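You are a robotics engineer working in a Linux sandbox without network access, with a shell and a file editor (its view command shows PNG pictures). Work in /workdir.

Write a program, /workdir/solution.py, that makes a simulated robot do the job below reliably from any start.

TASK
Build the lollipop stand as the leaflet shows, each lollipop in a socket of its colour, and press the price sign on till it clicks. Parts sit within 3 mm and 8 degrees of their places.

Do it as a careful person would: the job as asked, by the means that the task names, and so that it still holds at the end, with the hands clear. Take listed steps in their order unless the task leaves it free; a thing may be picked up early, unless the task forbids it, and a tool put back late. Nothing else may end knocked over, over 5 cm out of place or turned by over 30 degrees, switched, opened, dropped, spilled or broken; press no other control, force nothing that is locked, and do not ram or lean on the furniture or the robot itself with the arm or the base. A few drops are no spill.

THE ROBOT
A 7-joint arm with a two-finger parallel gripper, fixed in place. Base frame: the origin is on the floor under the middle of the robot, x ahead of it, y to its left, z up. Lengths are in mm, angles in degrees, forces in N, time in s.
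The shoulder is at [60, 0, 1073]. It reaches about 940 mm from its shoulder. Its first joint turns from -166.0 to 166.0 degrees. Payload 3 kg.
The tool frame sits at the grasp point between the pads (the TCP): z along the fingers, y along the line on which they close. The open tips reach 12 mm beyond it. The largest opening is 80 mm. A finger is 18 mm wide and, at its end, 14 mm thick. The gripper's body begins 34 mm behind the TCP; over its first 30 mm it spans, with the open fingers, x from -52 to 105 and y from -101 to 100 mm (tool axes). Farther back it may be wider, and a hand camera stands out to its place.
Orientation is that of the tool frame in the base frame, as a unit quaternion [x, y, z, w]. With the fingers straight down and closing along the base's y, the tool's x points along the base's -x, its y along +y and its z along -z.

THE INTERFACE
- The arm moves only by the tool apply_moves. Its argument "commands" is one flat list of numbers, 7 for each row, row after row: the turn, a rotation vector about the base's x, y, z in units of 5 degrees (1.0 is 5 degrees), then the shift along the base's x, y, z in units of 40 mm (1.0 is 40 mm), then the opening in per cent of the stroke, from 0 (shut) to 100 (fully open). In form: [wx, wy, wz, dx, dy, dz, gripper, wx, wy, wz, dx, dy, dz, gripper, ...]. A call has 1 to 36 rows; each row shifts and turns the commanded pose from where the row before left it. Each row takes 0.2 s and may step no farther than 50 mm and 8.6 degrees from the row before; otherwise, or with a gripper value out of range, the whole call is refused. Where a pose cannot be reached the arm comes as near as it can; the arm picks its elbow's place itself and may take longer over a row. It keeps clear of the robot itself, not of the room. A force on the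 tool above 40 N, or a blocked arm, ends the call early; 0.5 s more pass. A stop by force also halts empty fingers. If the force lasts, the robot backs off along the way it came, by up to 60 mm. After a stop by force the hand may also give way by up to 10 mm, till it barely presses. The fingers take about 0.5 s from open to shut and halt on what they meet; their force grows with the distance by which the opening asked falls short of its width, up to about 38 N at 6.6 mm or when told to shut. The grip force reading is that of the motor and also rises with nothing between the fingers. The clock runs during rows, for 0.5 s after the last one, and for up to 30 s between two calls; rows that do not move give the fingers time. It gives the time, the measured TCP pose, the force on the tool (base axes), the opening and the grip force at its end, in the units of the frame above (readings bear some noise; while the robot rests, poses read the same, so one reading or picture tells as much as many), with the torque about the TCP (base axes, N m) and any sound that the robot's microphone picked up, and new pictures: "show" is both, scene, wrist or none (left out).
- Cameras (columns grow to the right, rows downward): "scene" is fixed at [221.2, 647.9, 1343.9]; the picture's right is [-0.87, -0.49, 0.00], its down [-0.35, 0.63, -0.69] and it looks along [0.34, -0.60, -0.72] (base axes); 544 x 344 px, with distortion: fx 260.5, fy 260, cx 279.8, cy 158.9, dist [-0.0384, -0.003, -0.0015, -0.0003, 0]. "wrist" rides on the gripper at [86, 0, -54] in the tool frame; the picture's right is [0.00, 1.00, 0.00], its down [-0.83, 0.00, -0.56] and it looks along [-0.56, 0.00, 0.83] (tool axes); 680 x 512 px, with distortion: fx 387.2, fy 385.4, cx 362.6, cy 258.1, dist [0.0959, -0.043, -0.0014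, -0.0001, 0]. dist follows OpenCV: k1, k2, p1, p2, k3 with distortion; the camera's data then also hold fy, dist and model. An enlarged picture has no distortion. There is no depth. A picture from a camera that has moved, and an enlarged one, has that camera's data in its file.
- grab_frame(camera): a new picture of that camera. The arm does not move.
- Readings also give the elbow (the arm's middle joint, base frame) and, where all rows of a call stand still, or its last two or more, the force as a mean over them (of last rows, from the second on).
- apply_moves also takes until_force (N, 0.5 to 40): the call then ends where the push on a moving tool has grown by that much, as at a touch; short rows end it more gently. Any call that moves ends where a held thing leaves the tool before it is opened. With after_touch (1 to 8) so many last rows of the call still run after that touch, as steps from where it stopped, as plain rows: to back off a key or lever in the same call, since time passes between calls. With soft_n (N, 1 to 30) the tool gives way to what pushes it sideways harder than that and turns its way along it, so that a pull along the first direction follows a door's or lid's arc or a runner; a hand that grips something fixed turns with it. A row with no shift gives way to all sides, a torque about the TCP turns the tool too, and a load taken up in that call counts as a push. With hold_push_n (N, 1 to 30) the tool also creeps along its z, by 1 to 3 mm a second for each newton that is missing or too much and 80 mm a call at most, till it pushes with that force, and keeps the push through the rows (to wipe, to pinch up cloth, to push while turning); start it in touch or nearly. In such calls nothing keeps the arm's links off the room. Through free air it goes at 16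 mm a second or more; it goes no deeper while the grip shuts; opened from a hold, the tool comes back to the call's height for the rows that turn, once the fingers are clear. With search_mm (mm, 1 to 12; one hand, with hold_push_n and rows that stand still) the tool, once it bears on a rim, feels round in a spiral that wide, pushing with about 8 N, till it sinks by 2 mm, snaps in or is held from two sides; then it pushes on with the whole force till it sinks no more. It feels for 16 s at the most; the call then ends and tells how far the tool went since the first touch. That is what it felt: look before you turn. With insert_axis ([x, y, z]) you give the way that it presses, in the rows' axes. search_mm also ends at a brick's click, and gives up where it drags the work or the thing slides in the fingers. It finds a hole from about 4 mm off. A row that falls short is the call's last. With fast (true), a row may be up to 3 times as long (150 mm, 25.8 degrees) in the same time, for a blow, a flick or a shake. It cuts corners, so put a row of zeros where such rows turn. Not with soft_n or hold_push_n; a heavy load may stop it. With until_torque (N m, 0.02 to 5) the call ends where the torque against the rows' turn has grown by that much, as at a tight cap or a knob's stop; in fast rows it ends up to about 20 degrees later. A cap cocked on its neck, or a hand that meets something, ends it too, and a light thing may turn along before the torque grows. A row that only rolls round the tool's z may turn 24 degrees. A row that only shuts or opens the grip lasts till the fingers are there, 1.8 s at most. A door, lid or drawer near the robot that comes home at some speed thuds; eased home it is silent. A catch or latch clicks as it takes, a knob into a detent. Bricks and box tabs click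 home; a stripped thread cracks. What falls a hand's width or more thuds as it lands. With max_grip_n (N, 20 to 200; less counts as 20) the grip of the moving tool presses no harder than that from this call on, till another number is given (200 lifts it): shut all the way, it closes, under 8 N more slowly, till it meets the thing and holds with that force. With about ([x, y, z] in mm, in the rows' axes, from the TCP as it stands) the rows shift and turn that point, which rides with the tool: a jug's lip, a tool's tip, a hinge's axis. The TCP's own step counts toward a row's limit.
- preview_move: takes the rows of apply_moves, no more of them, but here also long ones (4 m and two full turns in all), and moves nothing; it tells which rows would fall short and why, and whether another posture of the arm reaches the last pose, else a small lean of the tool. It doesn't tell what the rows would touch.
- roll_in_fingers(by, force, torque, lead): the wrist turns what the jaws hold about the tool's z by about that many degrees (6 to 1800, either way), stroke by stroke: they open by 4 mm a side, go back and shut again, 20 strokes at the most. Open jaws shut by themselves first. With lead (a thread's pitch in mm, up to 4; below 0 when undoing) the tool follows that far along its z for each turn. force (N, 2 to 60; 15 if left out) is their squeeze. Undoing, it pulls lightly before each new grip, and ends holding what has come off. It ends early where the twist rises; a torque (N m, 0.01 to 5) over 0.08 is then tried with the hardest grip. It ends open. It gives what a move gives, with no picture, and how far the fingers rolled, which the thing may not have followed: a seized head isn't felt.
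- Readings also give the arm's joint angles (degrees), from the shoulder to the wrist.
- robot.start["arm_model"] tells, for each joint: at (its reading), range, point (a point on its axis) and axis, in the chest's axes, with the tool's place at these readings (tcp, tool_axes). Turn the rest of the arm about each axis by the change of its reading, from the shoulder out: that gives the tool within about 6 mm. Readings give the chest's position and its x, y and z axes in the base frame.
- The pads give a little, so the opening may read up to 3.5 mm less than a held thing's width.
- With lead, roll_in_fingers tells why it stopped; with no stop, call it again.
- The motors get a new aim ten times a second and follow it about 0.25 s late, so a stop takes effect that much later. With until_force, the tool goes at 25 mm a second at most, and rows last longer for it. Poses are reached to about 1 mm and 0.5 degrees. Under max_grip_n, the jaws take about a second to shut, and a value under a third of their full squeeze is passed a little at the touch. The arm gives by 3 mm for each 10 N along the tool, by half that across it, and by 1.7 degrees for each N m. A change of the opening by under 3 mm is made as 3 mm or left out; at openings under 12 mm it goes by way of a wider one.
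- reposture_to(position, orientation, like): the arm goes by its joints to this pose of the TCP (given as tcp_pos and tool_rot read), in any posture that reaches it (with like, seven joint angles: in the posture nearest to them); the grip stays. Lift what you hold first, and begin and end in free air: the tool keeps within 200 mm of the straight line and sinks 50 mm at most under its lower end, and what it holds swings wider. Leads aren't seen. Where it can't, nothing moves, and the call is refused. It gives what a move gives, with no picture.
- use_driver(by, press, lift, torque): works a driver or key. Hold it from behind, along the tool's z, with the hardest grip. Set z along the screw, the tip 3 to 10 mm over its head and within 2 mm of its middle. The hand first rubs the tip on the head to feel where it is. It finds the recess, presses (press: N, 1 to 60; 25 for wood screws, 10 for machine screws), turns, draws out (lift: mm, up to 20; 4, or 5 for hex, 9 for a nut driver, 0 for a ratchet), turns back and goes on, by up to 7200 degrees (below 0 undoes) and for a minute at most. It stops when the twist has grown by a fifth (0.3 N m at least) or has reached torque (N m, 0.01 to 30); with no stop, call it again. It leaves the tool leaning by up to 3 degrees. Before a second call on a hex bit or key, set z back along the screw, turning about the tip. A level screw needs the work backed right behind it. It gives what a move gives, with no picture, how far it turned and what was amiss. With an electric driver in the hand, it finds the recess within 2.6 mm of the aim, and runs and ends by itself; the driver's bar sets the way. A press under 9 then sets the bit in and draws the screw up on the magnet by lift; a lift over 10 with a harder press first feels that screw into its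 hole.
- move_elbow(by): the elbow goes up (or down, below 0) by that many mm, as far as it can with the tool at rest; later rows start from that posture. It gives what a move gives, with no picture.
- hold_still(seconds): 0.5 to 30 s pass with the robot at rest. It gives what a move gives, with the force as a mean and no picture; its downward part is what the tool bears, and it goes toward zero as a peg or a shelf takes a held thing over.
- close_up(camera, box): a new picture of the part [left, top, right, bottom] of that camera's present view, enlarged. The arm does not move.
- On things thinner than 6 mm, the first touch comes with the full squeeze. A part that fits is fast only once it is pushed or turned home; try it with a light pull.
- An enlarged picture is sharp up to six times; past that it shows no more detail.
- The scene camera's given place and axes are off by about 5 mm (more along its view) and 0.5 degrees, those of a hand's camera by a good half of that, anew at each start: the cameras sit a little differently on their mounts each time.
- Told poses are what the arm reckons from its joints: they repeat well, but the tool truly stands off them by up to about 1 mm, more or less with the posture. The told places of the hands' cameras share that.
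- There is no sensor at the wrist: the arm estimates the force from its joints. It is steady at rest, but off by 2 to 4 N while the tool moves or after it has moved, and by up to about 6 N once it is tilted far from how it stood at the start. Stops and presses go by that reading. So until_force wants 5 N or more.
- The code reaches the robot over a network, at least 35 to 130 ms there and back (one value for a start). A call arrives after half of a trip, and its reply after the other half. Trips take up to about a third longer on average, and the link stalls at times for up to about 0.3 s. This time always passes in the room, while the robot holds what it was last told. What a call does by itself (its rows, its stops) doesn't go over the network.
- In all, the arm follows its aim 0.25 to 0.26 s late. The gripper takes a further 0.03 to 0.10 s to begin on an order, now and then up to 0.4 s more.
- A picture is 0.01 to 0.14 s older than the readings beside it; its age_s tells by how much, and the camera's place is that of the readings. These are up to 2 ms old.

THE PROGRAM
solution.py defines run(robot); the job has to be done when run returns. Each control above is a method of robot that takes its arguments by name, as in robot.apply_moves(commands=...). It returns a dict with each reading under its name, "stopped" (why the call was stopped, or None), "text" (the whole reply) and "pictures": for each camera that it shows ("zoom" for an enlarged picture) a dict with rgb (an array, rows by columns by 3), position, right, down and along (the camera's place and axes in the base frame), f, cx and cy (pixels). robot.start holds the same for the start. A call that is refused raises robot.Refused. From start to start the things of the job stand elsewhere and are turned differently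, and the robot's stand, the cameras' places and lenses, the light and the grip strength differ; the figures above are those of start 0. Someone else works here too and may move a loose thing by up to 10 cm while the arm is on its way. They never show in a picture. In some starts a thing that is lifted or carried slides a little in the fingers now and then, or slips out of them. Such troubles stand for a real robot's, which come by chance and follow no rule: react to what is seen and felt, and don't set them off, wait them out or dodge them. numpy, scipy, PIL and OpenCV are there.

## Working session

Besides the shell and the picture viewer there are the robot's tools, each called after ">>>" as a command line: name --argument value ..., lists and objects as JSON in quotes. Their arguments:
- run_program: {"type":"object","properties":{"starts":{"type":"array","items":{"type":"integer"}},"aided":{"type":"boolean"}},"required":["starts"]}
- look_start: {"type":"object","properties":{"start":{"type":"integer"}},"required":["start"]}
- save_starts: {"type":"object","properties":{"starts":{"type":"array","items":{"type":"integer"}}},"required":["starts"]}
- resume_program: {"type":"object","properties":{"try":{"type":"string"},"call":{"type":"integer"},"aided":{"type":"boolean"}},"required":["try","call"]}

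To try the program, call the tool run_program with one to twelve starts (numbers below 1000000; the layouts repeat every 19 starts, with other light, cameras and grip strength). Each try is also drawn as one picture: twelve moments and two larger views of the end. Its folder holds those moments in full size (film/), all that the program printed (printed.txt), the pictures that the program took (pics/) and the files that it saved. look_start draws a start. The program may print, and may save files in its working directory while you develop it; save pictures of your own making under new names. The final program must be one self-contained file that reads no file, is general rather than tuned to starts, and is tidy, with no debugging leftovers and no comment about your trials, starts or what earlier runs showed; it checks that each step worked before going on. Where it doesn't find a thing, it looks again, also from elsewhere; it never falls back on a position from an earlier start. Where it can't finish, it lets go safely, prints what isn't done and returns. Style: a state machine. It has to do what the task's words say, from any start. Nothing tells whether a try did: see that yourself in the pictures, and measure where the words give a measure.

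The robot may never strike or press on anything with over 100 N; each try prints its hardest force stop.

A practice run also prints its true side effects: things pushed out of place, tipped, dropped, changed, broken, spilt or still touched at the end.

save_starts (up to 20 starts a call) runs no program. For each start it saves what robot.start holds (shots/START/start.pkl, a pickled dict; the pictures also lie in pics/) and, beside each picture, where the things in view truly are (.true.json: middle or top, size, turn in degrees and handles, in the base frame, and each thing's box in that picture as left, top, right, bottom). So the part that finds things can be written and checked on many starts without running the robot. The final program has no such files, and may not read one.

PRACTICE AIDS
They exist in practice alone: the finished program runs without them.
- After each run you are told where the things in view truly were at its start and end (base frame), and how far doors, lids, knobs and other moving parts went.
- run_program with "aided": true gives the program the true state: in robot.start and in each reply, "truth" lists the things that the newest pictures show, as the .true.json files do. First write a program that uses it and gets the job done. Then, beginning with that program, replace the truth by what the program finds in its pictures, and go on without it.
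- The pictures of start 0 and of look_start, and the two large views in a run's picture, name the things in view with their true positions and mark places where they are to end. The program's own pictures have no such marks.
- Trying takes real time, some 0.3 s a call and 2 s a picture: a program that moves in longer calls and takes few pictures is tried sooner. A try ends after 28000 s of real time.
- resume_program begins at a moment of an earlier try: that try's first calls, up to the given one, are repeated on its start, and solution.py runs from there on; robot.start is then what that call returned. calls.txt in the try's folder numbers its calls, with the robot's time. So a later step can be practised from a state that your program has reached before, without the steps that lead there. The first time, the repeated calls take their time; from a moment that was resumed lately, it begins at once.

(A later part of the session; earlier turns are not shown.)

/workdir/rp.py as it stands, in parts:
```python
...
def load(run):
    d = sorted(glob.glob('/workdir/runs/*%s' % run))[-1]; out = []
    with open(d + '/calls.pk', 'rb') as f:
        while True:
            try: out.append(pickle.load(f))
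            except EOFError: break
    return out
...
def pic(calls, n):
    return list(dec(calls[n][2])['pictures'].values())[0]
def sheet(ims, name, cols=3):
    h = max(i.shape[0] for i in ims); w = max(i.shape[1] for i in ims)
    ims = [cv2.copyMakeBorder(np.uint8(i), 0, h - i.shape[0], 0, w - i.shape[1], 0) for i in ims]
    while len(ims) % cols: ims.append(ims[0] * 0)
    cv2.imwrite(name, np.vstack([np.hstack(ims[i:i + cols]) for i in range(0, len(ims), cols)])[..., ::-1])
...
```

```bash
cd /workdir && for r in runs/018*; do echo $r; cut -c1-150 $r/exp.txt; done; ls runs/018_start23; cat runs/018_start23/*.txt | head -0; grep -h "foot" runs/018_start23/result* runs/018_start23/truth* 2>/dev/null | head
```

```text
runs/018_start22
plain (0, 0) err r/t 0.2 0.4 -> -0.3 0.2 in 9.4  F r/t/z 1.2 -0.1 -1.1 pivot 0.0 -0.0 0.0 foot 630.5 313.7 738.1
plain (1.2, 0) err r/t -0.3 0.2 -> -1.1 -0.3 in 9.0  F r/t/z -4.8 1.5 2.7 pivot 0.1 -6.0 -0.0 foot 630.4 313.6 738.1
plain (-1.2, 0) err r/t -0.1 0.7 -> 0.2 -0.1 in 10.1  F r/t/z 0.6 -0.2 -0.2 pivot 0.0 0.5 0.1 foot 630.6 313.6 738.1
plain (0, 1.2) err r/t -0.3 0.3 -> -0.1 -0.1 in 10.1  F r/t/z -0.0 0.4 -1.0 pivot 0.2 -0.3 1.0 foot 630.2 313.4 738.1
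plain (0, -1.2) err r/t 0.7 -0.5 -> -0.3 -0.0 in 9.7  F r/t/z 0.4 -0.1 -0.8 pivot -0.1 0.5 -0.3 foot 630.4 313.4 738.2
plain (2.4, 0) err r/t -0.4 0.6 -> -0.9 -0.1 in 8.3  F r/t/z -4.8 0.9 3.8 pivot -0.0 -6.7 -0.0 foot 630.4 313.6 738.2
plain (-2.4, 0) err r/t -0.0 -0.5 -> 0.2 -0.4 in 8.8  F r/t/z 3.8 1.0 0.9 pivot 0.1 -4.1 0.1 foot 630.4 313.6 738.1
plain (0, 2.4) err r/t 0.3 0.5 -> -1.0 0.1 in 8.7  F r/t/z -3.1 1.0 3.7 pivot 0.3 -4.6 1.7 foot 630.4 313.7 738.1
plain (0, -2.4) err r/t -0.0 0.0 -> -1.3 -0.6 in 8.2  F r/t/z -3.0 1.4 3.4 pivot -0.3 -4.3 -1.7 foot 630.4 313.6 738.3
skew (0, 0) setback the large wheel slipped out of the fingers
runs/018_start23
plain (0, 0) err r/t -0.0 -0.6 -> -0.4 -0.3 in 9.7  F r/t/z -0.7 0.4 -0.6 pivot -0.0 -0.0 -0.1 foot 440.1 345.5 738.3
plain (1.2, 0) err r/t -0.3 -0.3 -> -1.9 -0.6 in 8.1  F r/t/z -5.2 -0.9 3.4 pivot -0.0 -3.5 -0.3 foot 440.2 345.3 738.3
plain (-1.2, 0) err r/t 0.3 0.4 -> 0.3 -0.5 in 10.5  F r/t/z -0.3 -0.9 -1.3 pivot 0.0 0.5 0.3 foot 440.2 345.3 738.3
plain (0, 1.2) err r/t 0.2 0.1 -> 0.2 0.1 in 10.4  F r/t/z -0.1 -0.6 0.0 pivot 0.2 0.2 1.4 foot 440.2 345.1 738.3
plain (0, -1.2) err r/t 0.1 0.2 -> -0.1 0.3 in 10.3  F r/t/z -0.2 0.3 -1.3 pivot -0.0 -0.1 -0.1 foot 440.1 345.3 738.4
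plain (2.4, 0) err r/t 0.7 0.1 -> -1.7 -0.8 in 8.6  F r/t/z -5.8 -0.2 3.9 pivot -0.1 -5.8 -0.6 foot 440.4 345.2 738.4
plain (-2.4, 0) err r/t 0.8 0.1 -> 1.2 0.3 in 10.0  F r/t/z 2.3 1.1 -0.6 pivot 0.2 8.9 0.6 foot 440.3 345.4 738.2
plain (0, 2.4) err r/t -0.6 0.2 -> -0.6 0.0 in 9.9  F r/t/z 0.6 -0.4 -1.4 pivot 0.4 -0.7 2.0 foot 440.5 345.5 738.2
plain (0, -2.4) err r/t -0.3 0.1 -> -0.9 -0.1 in 10.3  F r/t/z -3.8 0.3 0.3 pivot -0.3 2.3 -1.3 foot 440.3 345.3 738.3
skew (0, 0) err r/t -0.2 -0.5 -> -0.6 -0.3 in 10.7  F r/t/z 0.9 -0.5 0.7 pivot 0.0 0.1 -0.0 foot 440.7 344.1 737.4
skew (1.2, 0) err r/t -0.7 -0.1 -> -1.4 0.4 in 9.7  F r/t/z -4.0 1.4 1.6 pivot 0.2 3.6 1.0 foot 440.6 344.1 737.3
skew (-1.2, 0) err r/t 0.3 0.3 -> 0.2 0.3 in 10.4  F r/t/z 1.2 0.7 0.4 pivot -0.0 -0.0 -0.0 foot 440.3 344.4 737.3
skew (0, 1.2) err r/t 0.0 0.5 -> -0.3 -0.3 in 10.8  F r/t/z 0.2 0.4 0.1 pivot 0.2 -0.1 0.5 foot 440.3 344.1 737.4
skew (0, -1.2) err r/t -0.4 -0.3 -> -1.0 0.2 in 10.2  F r/t/z 0.5 0.2 -0.2 pivot -0.2 0.7 -0.6 foot 440.3 343.9 737.4
skew (2.4, 0) err r/t -0.1 -0.2 -> -2.6 0.7 in 7.4  F r/t/z -4.5 2.3 6.1 pivot -0.4 -6.4 -0.6 foot 440.2 344.1 737.4
skew (-2.4, 0) err r/t 0.4 -0.1 -> 1.0 0.7 in 9.9  F r/t/z 4.3 2.7 1.6 pivot -0.1 -0.3 0.4 foot 440.3 344.2 737.5
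skew (0, 2.4) err r/t -0.4 0.1 -> -0.1 -0.1 in 10.2  F r/t/z 0.7 0.3 0.2 pivot 0.4 0.0 1.4 foot 440.2 344.3 737.5
skew (0, -2.4) err r/t -0.0 -0.6 -> -0.6 0.9 in 9.5  F r/t/z -1.8 2.4 2.0 pivot -0.4 0.4 -1.6 foot 440.1 344.2 737.5
flat (0, 0) err r/t 0.3 0.5 -> -0.2 0.1 in 10.6  F r/t/z 0.3 -1.5 -0.8 pivot 0.0 0.1 0.0 foot 440.5 344.9 737.6
flat (1.2, 0) err r/t 0.0 0.2 -> -1.1 0.3 in 10.2  F r/t/z -3.4 -0.7 1.1 pivot 0.0 -0.1 0.0 foot 440.6 345.2 737.7
flat (-1.2, 0) err r/t -0.3 0.4 -> 0.1 0.1 in 10.9  F r/t/z 0.3 -0.3 -0.3 pivot 0.0 0.1 0.0 foot 440.9 345.3 737.8
flat (0, 1.2) err r/t 0.3 0.1 -> -0.6 -0.4 in 10.4  F r/t/z 0.3 -4.5 0.1 pivot 0.0 -0.2 0.2 foot 440.7 345.3 737.8
flat (0, -1.2) err r/t 0.5 -0.0 -> -0.2 0.6 in 10.8  F r/t/z -0.3 -0.7 -0.4 pivot -0.0 0.0 -0.0 foot 440.8 345.3 737.8
flat (2.4, 0) err r/t 0.3 0.5 -> -0.7 -0.0 in 1.6 stop F r/t/z -6.7 -0.3 5.0 pivot -0.0 -0.2 -0.0 foot 440.8 345.3 737.8
flat (-2.4, 0) err r/t 0.1 0.6 -> 1.8 0.0 in 10.2  F r/t/z 4.5 -0.3 0.5 pivot 0.0 0.0 -0.0 foot 440.4 345.0 737.8
flat (0, 2.4) err r/t 0.6 0.5 -> 0.6 -0.8 in 2.7 stop F r/t/z 1.4 -3.4 0.9 pivot 0.0 -0.2 0.2 foot 440.6 345.3 737.8
flat (0, -2.4) err r/t 0.2 1.3 -> -0.2 0.8 in 10.2  F r/t/z -0.8 -1.2 -0.5 pivot -0.0 0.1 0.0 foot 440.5 345.5 737.9
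runs/018_start31
plain (0, 0) err r/t -0.5 -0.1 -> -0.9 -0.2 in 10.1  F r/t/z 1.5 0.9 -0.5 pivot -0.1 -0.1 -0.3 foot 282.5 650.3 738.2
plain (1.2, 0) err r/t -0.6 -0.0 -> -2.2 -0.9 in 8.6  F r/t/z -4.5 -0.1 3.4 pivot -0.0 -5.2 -0.9 foot 282.5 650.1 738.1
plain (-1.2, 0) err r/t 0.2 -0.1 -> -0.1 -0.0 in 10.6  F r/t/z 1.7 -0.3 -0.3 pivot 0.1 -0.0 -0.5 foot 282.3 650.2 737.8
plain (0, 1.2) err r/t 0.6 -0.2 -> -0.8 -0.8 in 8.3  F r/t/z -4.3 0.3 2.3 pivot -0.1 -5.0 -0.7 foot 282.5 650.4 738.0
plain (0, -1.2) err r/t -0.0 -0.0 -> -1.6 -0.6 in 8.8  F r/t/z -3.2 1.0 2.0 pivot 0.1 -5.9 -1.3 foot 282.5 650.2 737.9
plain (2.4, 0) err r/t -0.4 -0.2 -> -2.1 -1.2 in 8.2  F r/t/z -5.6 0.3 3.1 pivot -0.1 -8.6 -0.6 foot 282.4 650.4 738.0
plain (-2.4, 0) err r/t -0.2 0.5 -> -0.2 0.4 in 9.3  F r/t/z 0.2 2.3 -0.1 pivot 0.1 -4.3 -0.3 foot 282.6 650.3 737.9
plain (0, 2.4) err r/t 0.1 -0.1 -> -1.5 0.3 in 9.0  F r/t/z -3.9 0.1 3.0 pivot 0.3 -5.8 0.7 foot 282.8 650.2 738.1
plain (0, -2.4) err r/t 0.3 -0.2 -> -1.6 -1.0 in 7.8  F r/t/z -4.0 1.2 2.4 pivot -0.4 -4.8 -2.9 foot 282.7 650.2 738.0
skew (0, 0) err r/t -0.3 -0.5 -> -1.3 -1.4 in 6.4  F r/t/z -4.1 2.1 4.6 pivot -0.7 -4.7 -2.7 foot 283.5 650.6 738.0
skew (1.2, 0) err r/t 0.4 0.1 -> -1.3 -0.3 in 6.8  F r/t/z -5.8 0.9 4.3 pivot -0.5 -6.7 -0.9 foot 283.5 650.6 738.0
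skew (-1.2, 0) err r/t 0.2 0.2 -> -0.0 0.5 in 10.0  F r/t/z 0.1 1.0 -0.6 pivot -0.3 -0.3 -0.5 foot 283.7 650.7 738.0
skew (0, 1.2) err r/t -0.3 0.1 -> -1.3 -0.6 in 7.1  F r/t/z -5.2 0.9 3.4 pivot -0.2 -5.3 -0.8 foot 283.4 650.6 738.0
skew (0, -1.2) err r/t -0.3 -0.5 -> -1.2 -0.8 in 9.6  F r/t/z -3.9 3.9 0.1 pivot -0.7 -2.7 -2.8 foot 283.3 650.4 738.2
skew (2.4, 0) err r/t 0.4 0.2 -> -1.0 -1.2 in 6.5  F r/t/z -6.0 0.4 5.0 pivot -0.2 -9.7 -2.0 foot 283.1 650.2 738.2
skew (-2.4, 0) err r/t 0.3 -0.5 -> 1.1 -0.5 in 10.3  F r/t/z 3.2 1.8 0.0 pivot -0.2 0.5 -0.3 foot 283.2 650.0 737.9
skew (0, 2.4) err r/t 0.8 0.6 -> -1.4 -1.4 in 7.1  F r/t/z -4.9 1.2 4.0 pivot -0.4 -3.5 -0.7 foot 283.1 650.5 738.1
skew (0, -2.4) err r/t 0.6 0.0 -> -1.3 -1.0 in 8.2  F r/t/z -4.2 1.0 3.7 pivot -0.4 -7.7 -4.5 foot 283.0 650.5 738.1
flat (0, 0) err r/t 0.6 -0.1 -> -1.1 -0.7 in 5.2 stop F r/t/z -3.3 1.2 1.7 pivot 0.1 -1.9 -0.4 foot 282.5 650.4 738.0
flat (1.2, 0) err r/t 1.2 0.5 -> -1.0 -0.2 in 2.3 stop F r/t/z -5.6 -0.2 1.9 pivot -0.0 -0.6 -0.0 foot 282.8 650.4 738.0
flat (-1.2, 0) err r/t 2.2 0.7 -> 0.6 0.7 in 10.7  F r/t/z -3.5 -0.2 -0.2 pivot -0.0 0.1 0.1 foot 282.6 650.3 738.1
flat (0, 1.2) err r/t 2.2 0.6 -> 0.6 -0.0 in 1.4 stop F r/t/z -4.9 -1.1 2.0 pivot 0.0 -0.2 0.0 foot 282.8 650.5 738.2
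flat (0, -1.2) err r/t 1.2 0.5 -> -0.2 0.5 in 2.7 stop F r/t/z -5.8 1.7 2.1 pivot -0.0 -0.1 -0.0 foot 282.9 650.2 738.1
flat (2.4, 0) err r/t 1.3 0.2 -> 2.9 -0.5 in -1.5 stop F r/t/z 1.0 -0.4 1.9 pivot -0.0 -0.1 -0.0 foot 283.0 650.3 738.1
flat (-2.4, 0) err r/t -1.0 1.2 -> 0.6 0.6 in 9.7  F r/t/z 4.6 -0.2 -0.6 pivot -0.0 0.0 0.0 foot 283.0 650.6 738.1
flat (0, 2.4) err r/t -0.7 0.5 -> -0.8 -0.2 in 10.7  F r/t/z -1.2 -3.5 0.3 pivot -0.1 1.1 1.3 foot 283.1 650.4 738.1
flat (0, -2.4) err r/t -1.0 0.3 -> -1.4 0.4 in 11.0  F r/t/z 0.8 -0.9 -0.8 pivot 0.1 -1.6 -2.0 foot 283.0 650.3 738.2
calls.pk
calls.txt
exp.txt
film
film.png
log.txt
pics
printed.txt
solution.py
```

```bash
cd /workdir && for s in 24 25 26 27 28 29 30 31; do echo "== $s"; awk '/== PICK/{w=$0} w ~ /large wheel/ && /refit foot|refit_grip large|settle|stopped/ {print}' runs/017_start$s/log.txt | head -12 | cut -c1-170; done
```

```text
== 24
    refit_grip large wheel s0.81 n268 at 683.7 263.7 1046.7 d -0.4 -0.4 -0.1 -0.1 -0.1 -0.5
    refit_grip large wheel s0.82 n270 at 683.6 263.8 1046.7 d -0.5 -0.4 -0.0 -0.2 -0.0 -0.5
    refit_grip large wheel s0.83 n266 at 684.6 263.2 983.6 d 0.0 -0.0 -0.0 0.0 0.0 0.0
    refit_grip large wheel s0.84 n270 at 684.6 263.3 983.6 d -0.1 -0.0 0.0 -0.0 0.0 -0.0
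    refit foot s0.84 n378 at 684.0 263.6 738.5 d -0.4 0.5 -0.1 -0.0 -0.0 0.1
 #54 apply 26 t=93.4 667.8 193.7 785.0 F -0.6 -1.3 0.6 w 13.9 q 13 39 4 110 18 26 -77 stopped in row 26: the force on the tool changed by as much as was asked; the comman
== 25
    refit_grip large wheel s0.84 n365 at 357.6 640.9 1046.5 d -0.3 0.5 -0.1 -0.1 0.4 0.3
    refit_grip large wheel s0.84 n366 at 357.6 641.0 1046.5 d -0.3 0.6 -0.1 0.0 0.4 0.3
    refit_grip large wheel s0.83 n365 at 356.2 639.7 983.6 d -0.0 0.0 0.0 0.0 -0.0 0.0
    refit_grip large wheel s0.83 n366 at 356.2 639.7 983.6 d -0.0 0.1 0.0 0.0 -0.0 0.0
    refit foot s0.80 n335 at 357.2 641.0 739.1 d 1.4 1.2 0.2 0.0 -0.0 -0.3
 #40 apply 26 t=75.7 429.9 635.3 784.3 F 2.6 0.1 2.2 w 13.8 q 54 64 2 59 18 70 -128 stopped in row 26: the force on the tool changed by as much as was asked; the commande
== 26
    refit_grip large wheel s0.81 n307 at 323.6 622.4 1048.8 d 0.1 0.0 -0.1 -0.1 0.1 -0.1
    refit_grip large wheel s0.80 n306 at 323.6 622.4 1048.7 d 0.1 0.0 -0.1 -0.1 0.2 -0.1
    refit_grip large wheel s0.79 n307 at 324.0 623.1 985.0 d 0.0 0.1 -0.0 0.0 0.0 0.1
    refit_grip large wheel s0.79 n308 at 324.0 623.0 984.9 d 0.0 0.1 0.0 0.0 0.1 0.1
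    refit foot s0.84 n333 at 324.0 623.3 740.2 d -0.2 0.0 0.4 -0.0 -0.0 -0.4
 #55 apply 26 t=99.2 341.7 553.6 783.4 F 0.2 -1.3 1.7 w 14.0 q 52 37 12 118 40 12 -81 stopped in row 26: the force on the tool changed by as much as was asked; the comman
== 27
    refit_grip large wheel s0.83 n308 at 652.4 340.3 1047.5 d 0.1 -0.2 -0.1 0.1 0.2 0.1
    refit_grip large wheel s0.83 n309 at 652.4 340.3 1047.5 d 0.1 -0.3 -0.1 0.1 0.2 0.1
    refit_grip large wheel s0.82 n308 at 652.8 340.4 983.6 d 0.0 -0.0 -0.0 0.0 0.0 -0.0
    refit_grip large wheel s0.82 n309 at 652.8 340.4 983.6 d 0.0 -0.0 -0.0 -0.0 0.0 -0.0
    refit foot s0.85 n328 at 651.8 340.2 739.3 d -0.5 -0.5 0.2 -0.0 -0.0 -0.1
 #40 apply 26 t=71.3 642.2 269.0 783.2 F -0.7 0.7 1.6 w 14.1 q 16 39 8 111 38 24 -95 stopped in row 26: the force on the tool changed by as much as was asked; the command
== 28
    refit_grip large wheel s0.87 n294 at 618.3 128.9 1046.6 d -0.2 0.1 -0.6 0.0 -0.0 0.2
    refit_grip large wheel s0.88 n294 at 618.3 128.8 1046.6 d -0.2 0.1 -0.6 0.0 -0.0 0.2
    refit_grip large wheel s0.89 n294 at 618.6 128.8 983.0 d -0.0 0.0 0.0 -0.0 -0.0 -0.0
    refit_grip large wheel s0.89 n294 at 618.6 128.8 983.0 d -0.0 -0.0 0.0 -0.0 -0.0 -0.0
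    refit foot s0.77 n370 at 618.5 129.3 737.9 d -0.1 0.4 0.1 0.0 -0.0 -0.2
 #39 apply 26 t=73.0 631.4 57.9 783.0 F -1.3 -0.7 2.3 w 14.1 q 1 33 4 119 20 31 -114 stopped in row 26: the force on the tool changed by as much as was asked; the command
== 29
    refit_grip large wheel s0.82 n328 at 590.5 446.0 1044.9 d 0.3 -0.0 0.6 0.1 0.1 0.2
    refit_grip large wheel s0.82 n328 at 590.4 446.1 1044.9 d 0.2 0.0 0.6 0.1 0.1 0.2
    refit_grip large wheel s0.83 n329 at 591.8 445.7 985.8 d -0.1 0.1 0.0 0.0 0.0 0.0
    refit_grip large wheel s0.83 n328 at 591.8 445.7 985.8 d -0.1 0.1 0.1 0.0 0.0 0.0
    refit foot s0.82 n280 at 591.9 445.2 740.5 d 0.2 -0.1 0.5 0.0 -0.0 -0.1
== 30
    refit_grip large wheel s0.81 n304 at 377.9 516.3 1047.7 d -0.6 0.7 -0.2 -0.1 -0.1 0.3
    refit_grip large wheel s0.82 n310 at 377.9 516.3 1047.5 d -0.7 0.8 -0.2 -0.1 0.0 0.3
    refit_grip large wheel s0.80 n304 at 379.1 515.8 983.3 d -0.0 0.1 0.0 0.0 -0.0 0.0
    refit_grip large wheel s0.80 n314 at 379.0 515.8 983.1 d -0.0 0.1 -0.0 0.0 0.2 0.0
    refit foot s0.84 n363 at 379.4 515.7 738.6 d 0.5 0.1 -0.1 -0.0 -0.1 -0.6
 #39 apply 26 t=76.3 371.3 443.4 782.7 F -0.9 0.0 1.2 w 13.9 q 48 29 7 134 16 8 -44 stopped in row 26: the force on the tool changed by as much as was asked; the commande
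== 31
    refit_grip large wheel s0.78 n289 at 282.2 649.5 1047.0 d 0.3 0.0 -0.2 -0.1 0.1 -0.1
    refit_grip large wheel s0.77 n293 at 282.2 649.5 1047.0 d 0.3 0.0 -0.2 -0.1 0.1 -0.1
    refit_grip large wheel s0.76 n294 at 283.3 650.5 983.2 d -0.0 -0.0 0.0 -0.0 0.0 -0.0
    refit_grip large wheel s0.76 n293 at 283.3 650.5 983.2 d -0.0 -0.0 0.0 -0.0 0.0 -0.1
    refit foot s0.78 n314 at 282.5 650.2 737.9 d -0.2 0.1 0.0 -0.0 0.0 0.2
 #39 apply 26 t=71.2 300.5 580.9 958.5 F -0.8 1.0 -1.1 w 14.1 q 64 17 3 116 10 38 -45 stopped in row 8: the force on the tool changed by as much as was asked; the command
    refit_grip large wheel s0.58 n292 at 280.9 650.9 986.8 d 0.1 -0.3 -0.4 -2.0 -2.6 0.2
    refit_grip large wheel s0.64 n295 at 281.2 651.5 991.2 d 0.5 -0.0 -0.7 -0.3 -6.0 -0.0
    refit foot s0.79 n318 at 282.5 650.0 738.0 d 0.1 -0.2 0.1 -0.0 0.0 0.2
    refit_grip large wheel s0.81 n292 at 282.2 650.9 985.7 d 0.2 -0.0 0.3 0.3 -2.0 -0.1
    refit_grip large wheel s0.81 n294 at 282.2 650.9 985.7 d 0.2 -0.0 0.3 0.2 -1.9 -0.1
    refit foot s0.79 n291 at 282.5 650.1 738.0 d -0.0 0.0 -0.0 -0.0 0.0 0.2
```

```bash
cd /workdir && sed -n '/^ #37 /,/^ #62 /p' runs/017_start31/log.txt | cut -c1-190; grep -h "REFUSED" runs/017_start*/log.txt | cut -c1-260 | sort -k4 | uniq -c -f3 | head
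```

```text
 #37 grab_frame
    refit_grip large wheel s0.76 n294 at 283.3 650.5 983.2 d -0.0 -0.0 0.0 -0.0 0.0 -0.0
    refit_grip large wheel s0.76 n293 at 283.3 650.5 983.2 d -0.0 -0.0 0.0 -0.0 0.0 -0.1
    refit foot s0.78 n314 at 282.5 650.2 737.9 d -0.2 0.1 0.0 -0.0 0.0 0.2
 #38 apply 1 t=68.9 301.1 581.4 971.4 F -0.4 1.1 -1.9 w 14.1 q 64 16 3 115 10 40 -45  
 #39 apply 26 t=71.2 300.5 580.9 958.5 F -0.8 1.0 -1.1 w 14.1 q 64 17 3 116 10 38 -45 stopped in row 8: the force on the tool changed by as much as was asked; the commanded pose now lies on 
 #40 apply 2 t=72.2 300.1 581.7 1005.9 F -0.1 1.5 -1.6 w 14.1 q 63 13 3 114 9 44 -44  
 #41 grab_frame
    refit_grip large wheel s0.58 n292 at 280.9 650.9 986.8 d 0.1 -0.3 -0.4 -2.0 -2.6 0.2
    refit_grip large wheel s0.64 n295 at 281.2 651.5 991.2 d 0.5 -0.0 -0.7 -0.3 -6.0 -0.0
    refit foot s0.79 n318 at 282.5 650.0 738.0 d 0.1 -0.2 0.1 -0.0 0.0 0.2
 #42 apply 2 t=73.6 300.4 582.2 1005.7 F -1.1 2.0 -2.3 w 14.1 q 65 15 2 110 3 50 -40  
 #43 grab_frame
    refit_grip large wheel s0.81 n292 at 282.2 650.9 985.7 d 0.2 -0.0 0.3 0.3 -2.0 -0.1
    refit_grip large wheel s0.81 n294 at 282.2 650.9 985.7 d 0.2 -0.0 0.3 0.2 -1.9 -0.1
    refit foot s0.79 n291 at 282.5 650.1 738.0 d -0.0 0.0 -0.0 -0.0 0.0 0.2
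 #44 apply 1 t=74.8 301.2 582.3 971.3 F -0.4 -0.5 -1.2 w 14.1 q 65 18 2 110 2 48 -39  
 #45 apply 26 t=78.8 300.2 582.7 918.9 F -0.3 -0.9 1.4 w 14.1 q 64 23 3 112 2 42 -39 stopped in row 12: the force on the tool changed by as much as was asked; the commanded pose now lies on 
 #46 apply 16 t=80.0 300.4 582.7 919.3 F -0.6 1.8 0.3 w 14.1 q 64 23 3 111 1 42 -39 stopped in row 2: the force on the tool changed by as much as was asked; the commanded pose now lies on th
 #47 apply 3 t=81.3 302.5 580.7 1004.9 F -1.3 0.7 -1.4 w 14.1 q 63 16 4 108 1 54 -38  
 #48 grab_frame
    refit_grip large wheel s0.23 n296 at 284.4 650.2 985.5 d 0.1 -0.2 0.1 0.0 -2.8 0.1
    refit_grip large wheel s0.21 n277 at 282.8 651.9 988.1 d -1.1 -0.2 0.4 -0.5 -5.1 -0.6
!! Setback the large wheel can't be made out in the fingers
== RECOVER cpu 26 
 #49 apply 2 t=82.7 302.2 580.7 1068.9 F -0.4 0.0 -2.1 w 14.1 q 63 13 5 103 1 62 -38  
== CARRY cpu 26 
 #50 repos 0 t=86.1 214.1 631.3 1070.3 F -0.3 0.3 -2.1 w 14.1 q 76 17 1 97 -4 65 64  
 #51 grab_frame
    refit_grip large wheel s0.24 n289 at 284.6 650.9 1053.6 d -0.3 -0.2 0.7 0.4 -4.6 0.2
    refit_grip large wheel s0.81 n180 at 281.0 649.9 1090.4 d 2.4 -0.0 -0.3 0.1 -32.7 0.5
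    refresh foot s0.86 n169 at 283.8 649.6 737.5 d 1.3 -0.4 -0.5 -0.0 0.1 0.5
== PLACE cpu 26 
 #52 apply 7 t=88.5 218.4 631.4 1003.8 F -1.1 -0.1 -2.2 w 14.1 q 64 33 6 82 20 84 49  
 #53 grab_frame
    refit_grip large wheel s0.86 n175 at 284.7 650.7 983.3 d 0.2 0.0 -0.1 -0.1 0.0 -0.3
    refit_grip large wheel s0.86 n177 at 284.7 650.7 983.3 d 0.2 0.0 -0.1 -0.1 0.0 -0.3
    refit foot s0.85 n115 at 283.5 649.3 737.5 d -0.4 -0.3 0.0 0.0 -0.0 -0.0
 #54 apply 1 t=89.7 216.7 631.0 968.5 F 0.1 0.8 -1.2 w 14.1 q 66 34 4 84 21 80 48  
 #55 apply 26 t=93.0 216.7 631.2 930.0 F -1.6 0.4 -1.4 w 14.1 q 66 36 4 86 21 76 47 stopped in row 10: the force on the tool changed by as much as was asked; the commanded pose now lies on t
 #56 apply 17 t=94.2 216.7 631.4 929.8 F -2.1 -1.6 0.6 w 14.1 q 66 36 4 86 21 75 46 stopped in row 2: the force on the tool changed by as much as was asked; the commanded pose now lies on th
 #57 apply 2 t=95.3 218.3 631.3 1001.9 F 0.7 1.6 -2.1 w 14.1 q 65 33 5 82 20 84 49  
 #58 grab_frame
    refit_grip large wheel s0.86 n180 at 284.2 649.5 980.4 d -0.0 0.0 0.0 -0.1 1.0 0.0
    refit_grip large wheel s0.86 n179 at 284.2 649.5 980.4 d 0.0 0.0 0.0 -0.1 1.0 0.1
    refit foot s0.85 n113 at 283.3 649.3 737.5 d -0.2 -0.1 0.0 0.0 -0.0 -0.0
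 #59 apply 1 t=96.5 218.0 631.1 967.7 F 0.4 1.0 -1.2 w 14.1 q 66 34 5 84 20 80 48  
 #60 apply 26 t=99.7 216.9 630.4 930.2 F -0.4 0.3 -0.8 w 14.1 q 66 37 6 86 20 76 47 stopped in row 10: the force on the tool changed by as much as was asked; the commanded pose now lies on t
 #61 apply 17 t=100.9 217.0 631.3 929.3 F -2.5 -1.1 0.1 w 14.1 q 66 36 6 87 20 75 47 stopped in row 2: the force on the tool changed by as much as was asked; the commanded pose now lies on t
 #62 apply 2 t=101.9 218.3 630.4 1001.9 F -0.1 1.3 -1.6 w 14.1 q 65 32 6 83 19 83 49  
     31 100 reposture_to REFUSED it found no way there; nothing moved
```

```bash
cd /workdir && grep -h "    tip" runs/017_start*/log.txt | awk '{print $2,$3,$5,$6,$7,$10,$11,$12}' | column -c 200 | head -50; grep -B6 -A8 "REFUSED" runs/017_start29/log.txt | cut -c1-200
```

```text
 #349 apply 1 t=503.4 605.2 255.5 854.7 F 0.4 1.4 0.0 w 49.5 q 32 30 -2 109 -27 52 -52  
 #350 apply 18 t=507.7 605.9 256.2 766.6 F -1.1 2.6 0.0 w 49.5 q 32 41 -3 106 -30 44 -48  
 #351 apply 2 t=508.9 606.0 256.2 766.7 F 0.8 1.8 -0.1 w 32.1 q 32 41 -3 106 -30 44 -48  
 #352 apply 4 t=510.2 605.3 255.9 796.7 F -0.9 2.8 -1.5 w 32.1 q 32 37 -2 108 -29 46 -49  
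 #353 apply 7 t=512.2 604.8 255.7 1070.4 F 0.3 0.8 0.5 w 32.1 q 30 14 2 100 -23 75 -62  
== CARRY cpu 60 
354 reposture_to REFUSED it found no way there; nothing moved
!! Refused it found no way there; nothing moved
== RECOVER cpu 60 
 #355 apply 1 t=513.1 604.8 255.8 1070.0 F 0.2 1.3 0.5 w 32.1 q 30 14 2 100 -23 75 -62  
== CARRY cpu 60 
 #356 repos 0 t=516.3 597.2 439.8 1069.6 F -2.2 -3.5 0.6 w 32.1 q 20 42 3 76 71 100 -120  
 #357 grab_frame
    refit_grip price sign s0.85 n206 at 591.4 446.6 1051.3 d 0.1 -0.9 -0.2 0.2 -0.4 0.2
    refit_grip price sign s0.85 n207 at 591.4 446.6 1051.3 d 0.1 -0.9 -0.2 0.2 -0.4 0.2bash: column: command not found
```

```bash
cd /workdir && python lg.py start25 start26 start29 start30 | cut -c1-170; grep -h "    tip" runs/017_start*/log.txt | awk '{printf "%s %s off %s %s %s | ", $2,$3,$5,$6,$7; if (NR%5==0) print ""}'
```

```text
##### /workdir/runs/017_start25
#45 ('spacer', 'cost 7.4', 'table')
#62 ('price sign', 'cost 6.4', 'table')
#79 ('foot', 'cost 0.1', 'table')
#105 CARRY     refit_grip green lollipop s0.62 n133 at 432.4 635.3 1067.3 d -8.1 -0.3 2.7 1.0 -12.0 1.4
#275 ('small wheel', 'cost 9.2', 'slot')
#327 CARRY     refit_grip yellow lollipop s0.61 n137 at 413.6 587.8 1066.3 d -8.7 -0.9 3.6 -2.0 -11.4 0.3
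#329 PLACE     refit_grip yellow lollipop s0.57 n139 at 418.0 586.8 944.4 d -8.9 -0.3 3.9 0.7 -9.9 -0.7
#403 PLACE ('price sign', 'cost 7.4', 'slot') stops 2
#415 INSPECT     seated red lollipop s0.07 n14 at 452.0 579.7 840.6 d -0.1 0.6 -0.0 -0.0 0.0 0.0
#415 INSPECT     seated green lollipop s0.90 n34 at 341.6 645.3 842.6 d 2.6 5.7 3.4 -0.0 0.0 0.1
#415 INSPECT     seated yellow lollipop s0.18 n15 at 417.9 584.2 921.4 d 0.0 0.5 0.1 -0.0 0.0 -0.0
#417 INSPECT     seated red lollipop s0.19 n33 at 451.8 581.0 841.9 d -0.3 1.9 1.3 -0.0 -0.0 -0.0
#417 INSPECT     seated yellow lollipop s0.24 n40 at 421.1 582.5 920.8 d 3.3 -1.2 -0.5 0.0 -0.0 -0.1
#419 INSPECT     seated red lollipop s0.30 n29 at 452.0 580.4 841.5 d -0.1 1.3 0.9 0.0 -0.0 0.1
#421 INSPECT     seated red lollipop s0.29 n10 at 452.2 579.5 840.7 d 0.1 0.4 0.0 -0.0 0.0 0.0
#423 INSPECT     seated red lollipop s0.10 n39 at 450.8 579.3 841.0 d -1.2 0.2 0.4 0.0 -0.0 -0.0
#425 INSPECT     seated red lollipop s0.06 n14 at 452.1 579.1 840.7 d 0.0 0.0 0.0 0.0 -0.0 -0.0
#427 INSPECT     seated red lollipop s0.19 n34 at 451.3 580.2 841.7 d -0.8 1.1 1.1 -0.0 -0.0 0.0
#429 INSPECT     seated red lollipop s0.22 n29 at 451.9 580.5 841.5 d -0.2 1.4 0.9 -0.0 -0.0 -0.0
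#429 INSPECT ('price sign', 'cost 7.4', 'slot') !! Setback the red lollipop isn't in its place
#431 SEARCH
#433 CHOOSE ('price sign', 'cost 7.4', 'slot') !! Impasse no room or reach for the red lollipop
#433 GIVE_UP
##### /workdir/runs/017_start26
#24 ('foot', 'cost 0.7', 'table')
#60 ('price sign', 'cost 4.4', 'table')
#148 CARRY     refit_grip green lollipop s0.59 n132 at 254.5 658.2 1067.8 d -7.8 -0.6 2.4 -1.9 -12.1 0.4
#244 PICK ('spacer', 'cost 1.0', 'slot') !! Setback the fingers missed the spacer
#248 PICK     refresh spacer s0.10 n60 at 499.9 515.6 740.4 d -1.1 2.5 -0.0 -0.0 -0.0 0.4
#400 INSPECT     seated green lollipop s0.81 n37 at 261.1 662.9 841.5 d -1.8 5.7 1.3 -0.0 0.0 0.0
#400 INSPECT     seated green lollipop s0.11 n14 at 357.4 682.9 839.6 d -0.4 -0.8 -0.8 0.0 -0.0 -0.0
##### /workdir/runs/017_start29
#45 ('price sign', 'cost 5.5', 'table')
#353 CARRY ('price sign', 'cost 7.5', 'slot') !! Refused it found no way there; nothing moved
#378 INSPECT     seated red lollipop s0.92 n34 at 545.9 504.4 839.3 d -1.3 5.7 -0.7 -0.0 0.0 0.1
#378 INSPECT     seated yellow lollipop s0.33 n43 at 564.4 475.5 920.1 d -0.2 1.3 0.2 0.0 -0.0 -0.1
#378 INSPECT     seated yellow lollipop s0.34 n23 at 619.5 467.7 919.8 d 1.0 0.8 1.7 0.0 0.0 0.0
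#380 INSPECT     seated yellow lollipop s0.37 n24 at 620.4 467.8 920.2 d 1.9 0.9 2.1 0.0 -0.0 -0.0
#384 INSPECT     seated yellow lollipop s0.23 n37 at 617.7 470.2 915.6 d -0.7 3.3 -2.6 -0.0 -0.0 -0.0
#386 INSPECT     seated yellow lollipop s0.20 n43 at 620.5 466.7 917.4 d 2.0 -0.2 -0.7 0.0 -0.0 0.0
#388 INSPECT     seated yellow lollipop s0.28 n32 at 618.1 467.9 917.9 d -0.4 1.0 -0.2 -0.0 -0.0 -0.0
#390 INSPECT     seated yellow lollipop s0.32 n40 at 619.8 467.3 918.6 d 1.3 0.4 0.5 0.0 -0.0 -0.0
#392 INSPECT     seated yellow lollipop s0.17 n13 at 618.1 465.9 917.2 d -0.4 -1.0 -0.9 0.0 -0.0 -0.0
#392 INSPECT ('price sign', 'cost 7.5', 'slot') !! Setback the yellow lollipop isn't in its place
#394 SEARCH
#402 CHOOSE ('price sign', 'cost 7.5', 'slot') !! Impasse no room or reach for the yellow lollipop
#402 GIVE_UP
##### /workdir/runs/017_start30
#232 PICK ('small wheel', 'cost 5.7', 'slot') !! Setback the hand fell short of its aim (stopped in row 19: the force on the tool changed by as much as was asked; the com
#236 PICK     refresh small wheel s0.12 n164 at 642.0 343.4 740.0 d 2.8 1.9 0.0 -0.0 0.0 -0.7
#288 CARRY     refit_grip yellow lollipop s0.61 n142 at 348.9 548.8 1068.2 d -6.7 -0.0 1.6 -1.3 -10.5 -0.1
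#290 PLACE     refit_grip yellow lollipop s0.65 n140 at 351.1 548.1 944.0 d -9.2 -0.1 3.8 -0.2 -10.6 1.7
#369 INSPECT     seated red lollipop s0.74 n36 at 332.2 575.0 840.7 d -1.1 5.7 1.5 -0.0 0.0 0.1
#369 INSPECT     seated green lollipop s0.86 n37 at 373.7 445.9 841.1 d 5.3 4.6 1.2 0.0 0.0 0.1
s0.97 n18 off 0.2 0.2 0.0 | s0.97 n18 off 0.4 0.3 0.0 | s0.97 n17 off 0.2 0.1 -0.0 | s0.96 n16 off 1.4 -0.0 -0.0 | s0.98 n17 off 0.3 0.2 0.0 | 
s0.97 n18 off 0.3 0.1 -0.0 | s0.98 n18 off 0.3 0.1 0.0 | s0.96 n18 off 0.2 0.2 0.0 | s0.96 n15 off 0.3 0.3 0.0 | s0.96 n15 off 0.0 0.2 -0.0 | 
s0.97 n17 off 0.2 0.1 0.0 | s0.96 n17 off 0.2 0.2 -0.0 | s0.97 n15 off 0.4 0.2 0.0 | s0.94 n15 off 0.5 -0.0 0.0 | s0.94 n15 off 0.2 0.3 0.0 | 
s0.96 n15 off 0.3 0.2 0.0 | s0.96 n15 off 1.1 0.1 -0.0 | s0.96 n15 off 0.6 0.2 0.0 | s0.96 n15 off 0.4 0.1 0.0 | s0.96 n15 off 0.5 0.1 0.0 | 
s0.96 n15 off 1.8 -0.0 0.0 | s0.97 n16 off 0.4 0.2 0.0 | s0.96 n16 off 0.3 0.1 0.0 | s0.97 n15 off 0.5 0.1 0.0 | s0.95 n15 off 0.7 -0.7 0.0 | 
s0.97 n16 off 0.3 0.2 0.0 | s0.96 n15 off 0.1 0.3 0.0 | s0.96 n16 off 0.2 0.2 -0.0 | s0.96 n15 off 2.4 -0.0 -0.0 | s0.63 n15 off 0.3 0.0 0.0 | 
s0.97 n16 off 0.5 0.1 0.0 | s0.96 n16 off 0.5 -0.0 0.0 | s0.96 n16 off 0.2 0.1 0.0 | s0.97 n15 off 0.3 0.2 0.0 | s0.66 n15 off 0.1 0.1 -0.0 | 
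s0.93 n15 off 0.3 0.3 0.0 | s0.97 n15 off 0.2 0.2 0.0 | s0.97 n15 off 0.4 0.3 0.0 | s0.98 n16 off 0.3 0.1 -0.0 | s0.97 n15 off 0.5 0.1 0.0 | 
s0.98 n16 off 0.7 0.2 -0.0 | s0.97 n15 off 0.5 0.1 0.0 | s0.95 n15 off 0.2 0.0 -0.0 | s0.97 n15 off 0.6 0.1 0.0 | s0.97 n16 off 0.4 0.1 0.0 | 
s0.98 n16 off 0.3 0.2 -0.0 | s0.97 n16 off 1.6 -0.1 -0.0 | s0.96 n15 off 0.4 0.1 0.0 | s0.94 n17 off 1.2 -0.2 0.0 | s0.94 n15 off 0.1 0.4 -0.0 | 
s0.95 n17 off 0.2 0.2 -0.0 | s0.95 n15 off 0.5 0.2 0.0 | s0.95 n17 off 1.1 0.0 -0.0 | s0.95 n15 off 0.7 0.2 0.0 | s0.96 n15 off 0.6 0.1 0.0 | 
s0.94 n15 off 0.5 0.0 0.0 | s0.96 n17 off -0.2 0.1 0.0 | s0.97 n16 off 0.1 0.3 -0.0 | s0.94 n15 off 0.3 0.0 -0.0 | s0.94 n16 off 0.4 0.3 0.0 | 
s0.97 n15 off 0.6 -0.1 0.0 | s0.97 n15 off 0.4 0.2 0.0 | s0.97 n15 off 1.6 0.8 0.0 | s0.97 n15 off 0.4 0.1 0.0 | s0.98 n16 off 0.3 0.1 -0.0 | 
s0.96 n17 off 0.6 0.1 -0.0 | s0.97 n15 off 1.9 0.2 0.1 | s0.97 n15 off 0.4 0.1 0.0 | s0.97 n16 off 0.4 0.1 0.0 | s0.97 n16 off 0.0 0.2 -0.0 | 
s0.96 n15 off 0.4 0.1 0.0 | s0.95 n15 off 0.5 0.1 0.0 | s0.91 n15 off 0.8 -0.1 0.0 | s0.96 n16 off 0.5 0.4 0.0 | s0.96 n16 off 0.3 0.4 -0.0 | 
s0.94 n17 off 4.4 -0.4 -0.1 | s0.94 n16 off 1.6 -0.2 -0.0 | s0.96 n16 off 1.9 -0.0 0.1 | s0.95 n16 off 0.4 0.4 -0.0 | s0.94 n15 off 0.5 0.1 0.0 | 
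s0.92 n15 off 0.6 0.4 0.0 | s0.94 n15 off 0.5 -0.1 0.0 | s0.97 n15 off 0.6 0.3 0.0 | s0.93 n15 off 2.0 -0.5 0.1 | s0.96 n15 off 0.6 0.1 0.0 | 
```

```bash
cd /workdir && grep -A3 -E "^ #(105|327|329) " runs/017_start25/log.txt | cut -c1-140; grep -A3 -E "^ #(288|290) " runs/017_start30/log.txt | cut -c1-140; grep -h "refit_grip.*lollipop" runs/017_start*/log.txt | awk '{print $2,$4}' | sort | uniq -c | awk '{printf "%s:%s:%s ", $2,$3,$1}'; python - <<'E'
from rp import *
ims=[]
for run,n in (('start25',105),('start25',329),('start30',290),('start26',148)):
    c=load(run); im=pic(c,n)['rgb'][150:480,200:530]; ims.append(cv2.resize(im,None,fx=1.6,fy=1.6,interpolation=cv2.INTER_CUBIC))
sheet(ims,'tmp/v.png',2)
E
```

```text
 #105 grab_frame
    refit_grip green lollipop s0.88 n155 at 439.5 634.7 1069.8 d -0.9 -0.3 0.2 1.2 -1.0 -0.1
    refit_grip green lollipop s0.62 n133 at 432.4 635.3 1067.3 d -8.1 -0.3 2.7 1.0 -12.0 1.4
    refresh large wheel s0.79 n278 at 384.9 588.0 761.2 d -0.1 0.3 -0.6 -0.0 0.1 -0.1
--
 #327 grab_frame
    refit_grip yellow lollipop s0.90 n161 at 422.6 586.8 1070.4 d 0.4 -0.7 -0.5 -2.6 -1.3 -0.0
    refit_grip yellow lollipop s0.61 n137 at 413.6 587.8 1066.3 d -8.7 -0.9 3.6 -2.0 -11.4 0.3
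    refresh large wheel s0.67 n112 at 384.9 588.3 761.4 d 0.2 0.6 -0.2 -0.0 0.0 -0.2
--
 #329 grab_frame
    refit_grip yellow lollipop s0.87 n162 at 426.7 585.7 948.6 d -0.0 -0.0 -0.0 -0.1 -0.2 -0.0
    refit_grip yellow lollipop s0.57 n139 at 418.0 586.8 944.4 d -8.9 -0.3 3.9 0.7 -9.9 -0.7
 #330 close_up
 #288 grab_frame
    refit_grip yellow lollipop s0.80 n162 at 355.8 546.3 1071.5 d 0.7 -0.3 -1.7 -1.7 -1.3 -0.1
    refit_grip yellow lollipop s0.61 n142 at 348.9 548.8 1068.2 d -6.7 -0.0 1.6 -1.3 -10.5 -0.1
    refresh large wheel s0.72 n53 at 379.0 516.1 761.3 d 1.2 -1.7 -0.1 -0.0 -0.0 -0.1
--
 #290 grab_frame
    refit_grip yellow lollipop s0.83 n162 at 359.0 544.8 948.3 d -0.0 -0.0 -0.0 -0.1 -0.3 0.0
    refit_grip yellow lollipop s0.65 n140 at 351.1 548.1 944.0 d -9.2 -0.1 3.8 -0.2 -10.6 1.7
 #291 close_up
green:s0.59:1 green:s0.62:1 green:s0.71:1 green:s0.73:1 green:s0.75:1 green:s0.76:2 green:s0.78:1 green:s0.79:4 green:s0.80:2 green:s0.81:11 green:s0.82:6 green:s0.83:11 green:s0.84:11 green:s0.85:8 green:s0.86:11 green:s0.87:5 green:s0.88:11 green:s0.89:5 green:s0.90:3 green:s0.91:9 green:s0.92:2 green:s0.93:2 green:s0.94:1 green:s0.95:2 red:s0.65:1 red:s0.70:1 red:s0.73:2 red:s0.74:1 red:s0.75:1 red:s0.79:1 red:s0.80:4 red:s0.81:6 red:s0.82:6 red:s0.83:8 red:s0.84:3 red:s0.85:9 red:s0.86:8 red:s0.87:7 red:s0.88:6 red:s0.89:12 red:s0.90:14 red:s0.91:9 red:s0.92:6 red:s0.93:2 red:s0.94:7 yellow:s0.57:1 yellow:s0.61:2 yellow:s0.65:1 yellow:s0.75:1 yellow:s0.76:1 yellow:s0.77:3 yellow:s0.79:3 yellow:s0.80:5 yellow:s0.81:8 yellow:s0.82:2 yellow:s0.83:5 yellow:s0.84:5 yellow:s0.85:9 yellow:s0.86:8 yellow:s0.87:8 yellow:s0.88:12 yellow:s0.89:6 yellow:s0.90:6 yellow:s0.91:13 yellow:s0.92:6 yellow:s0.93:7 
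```

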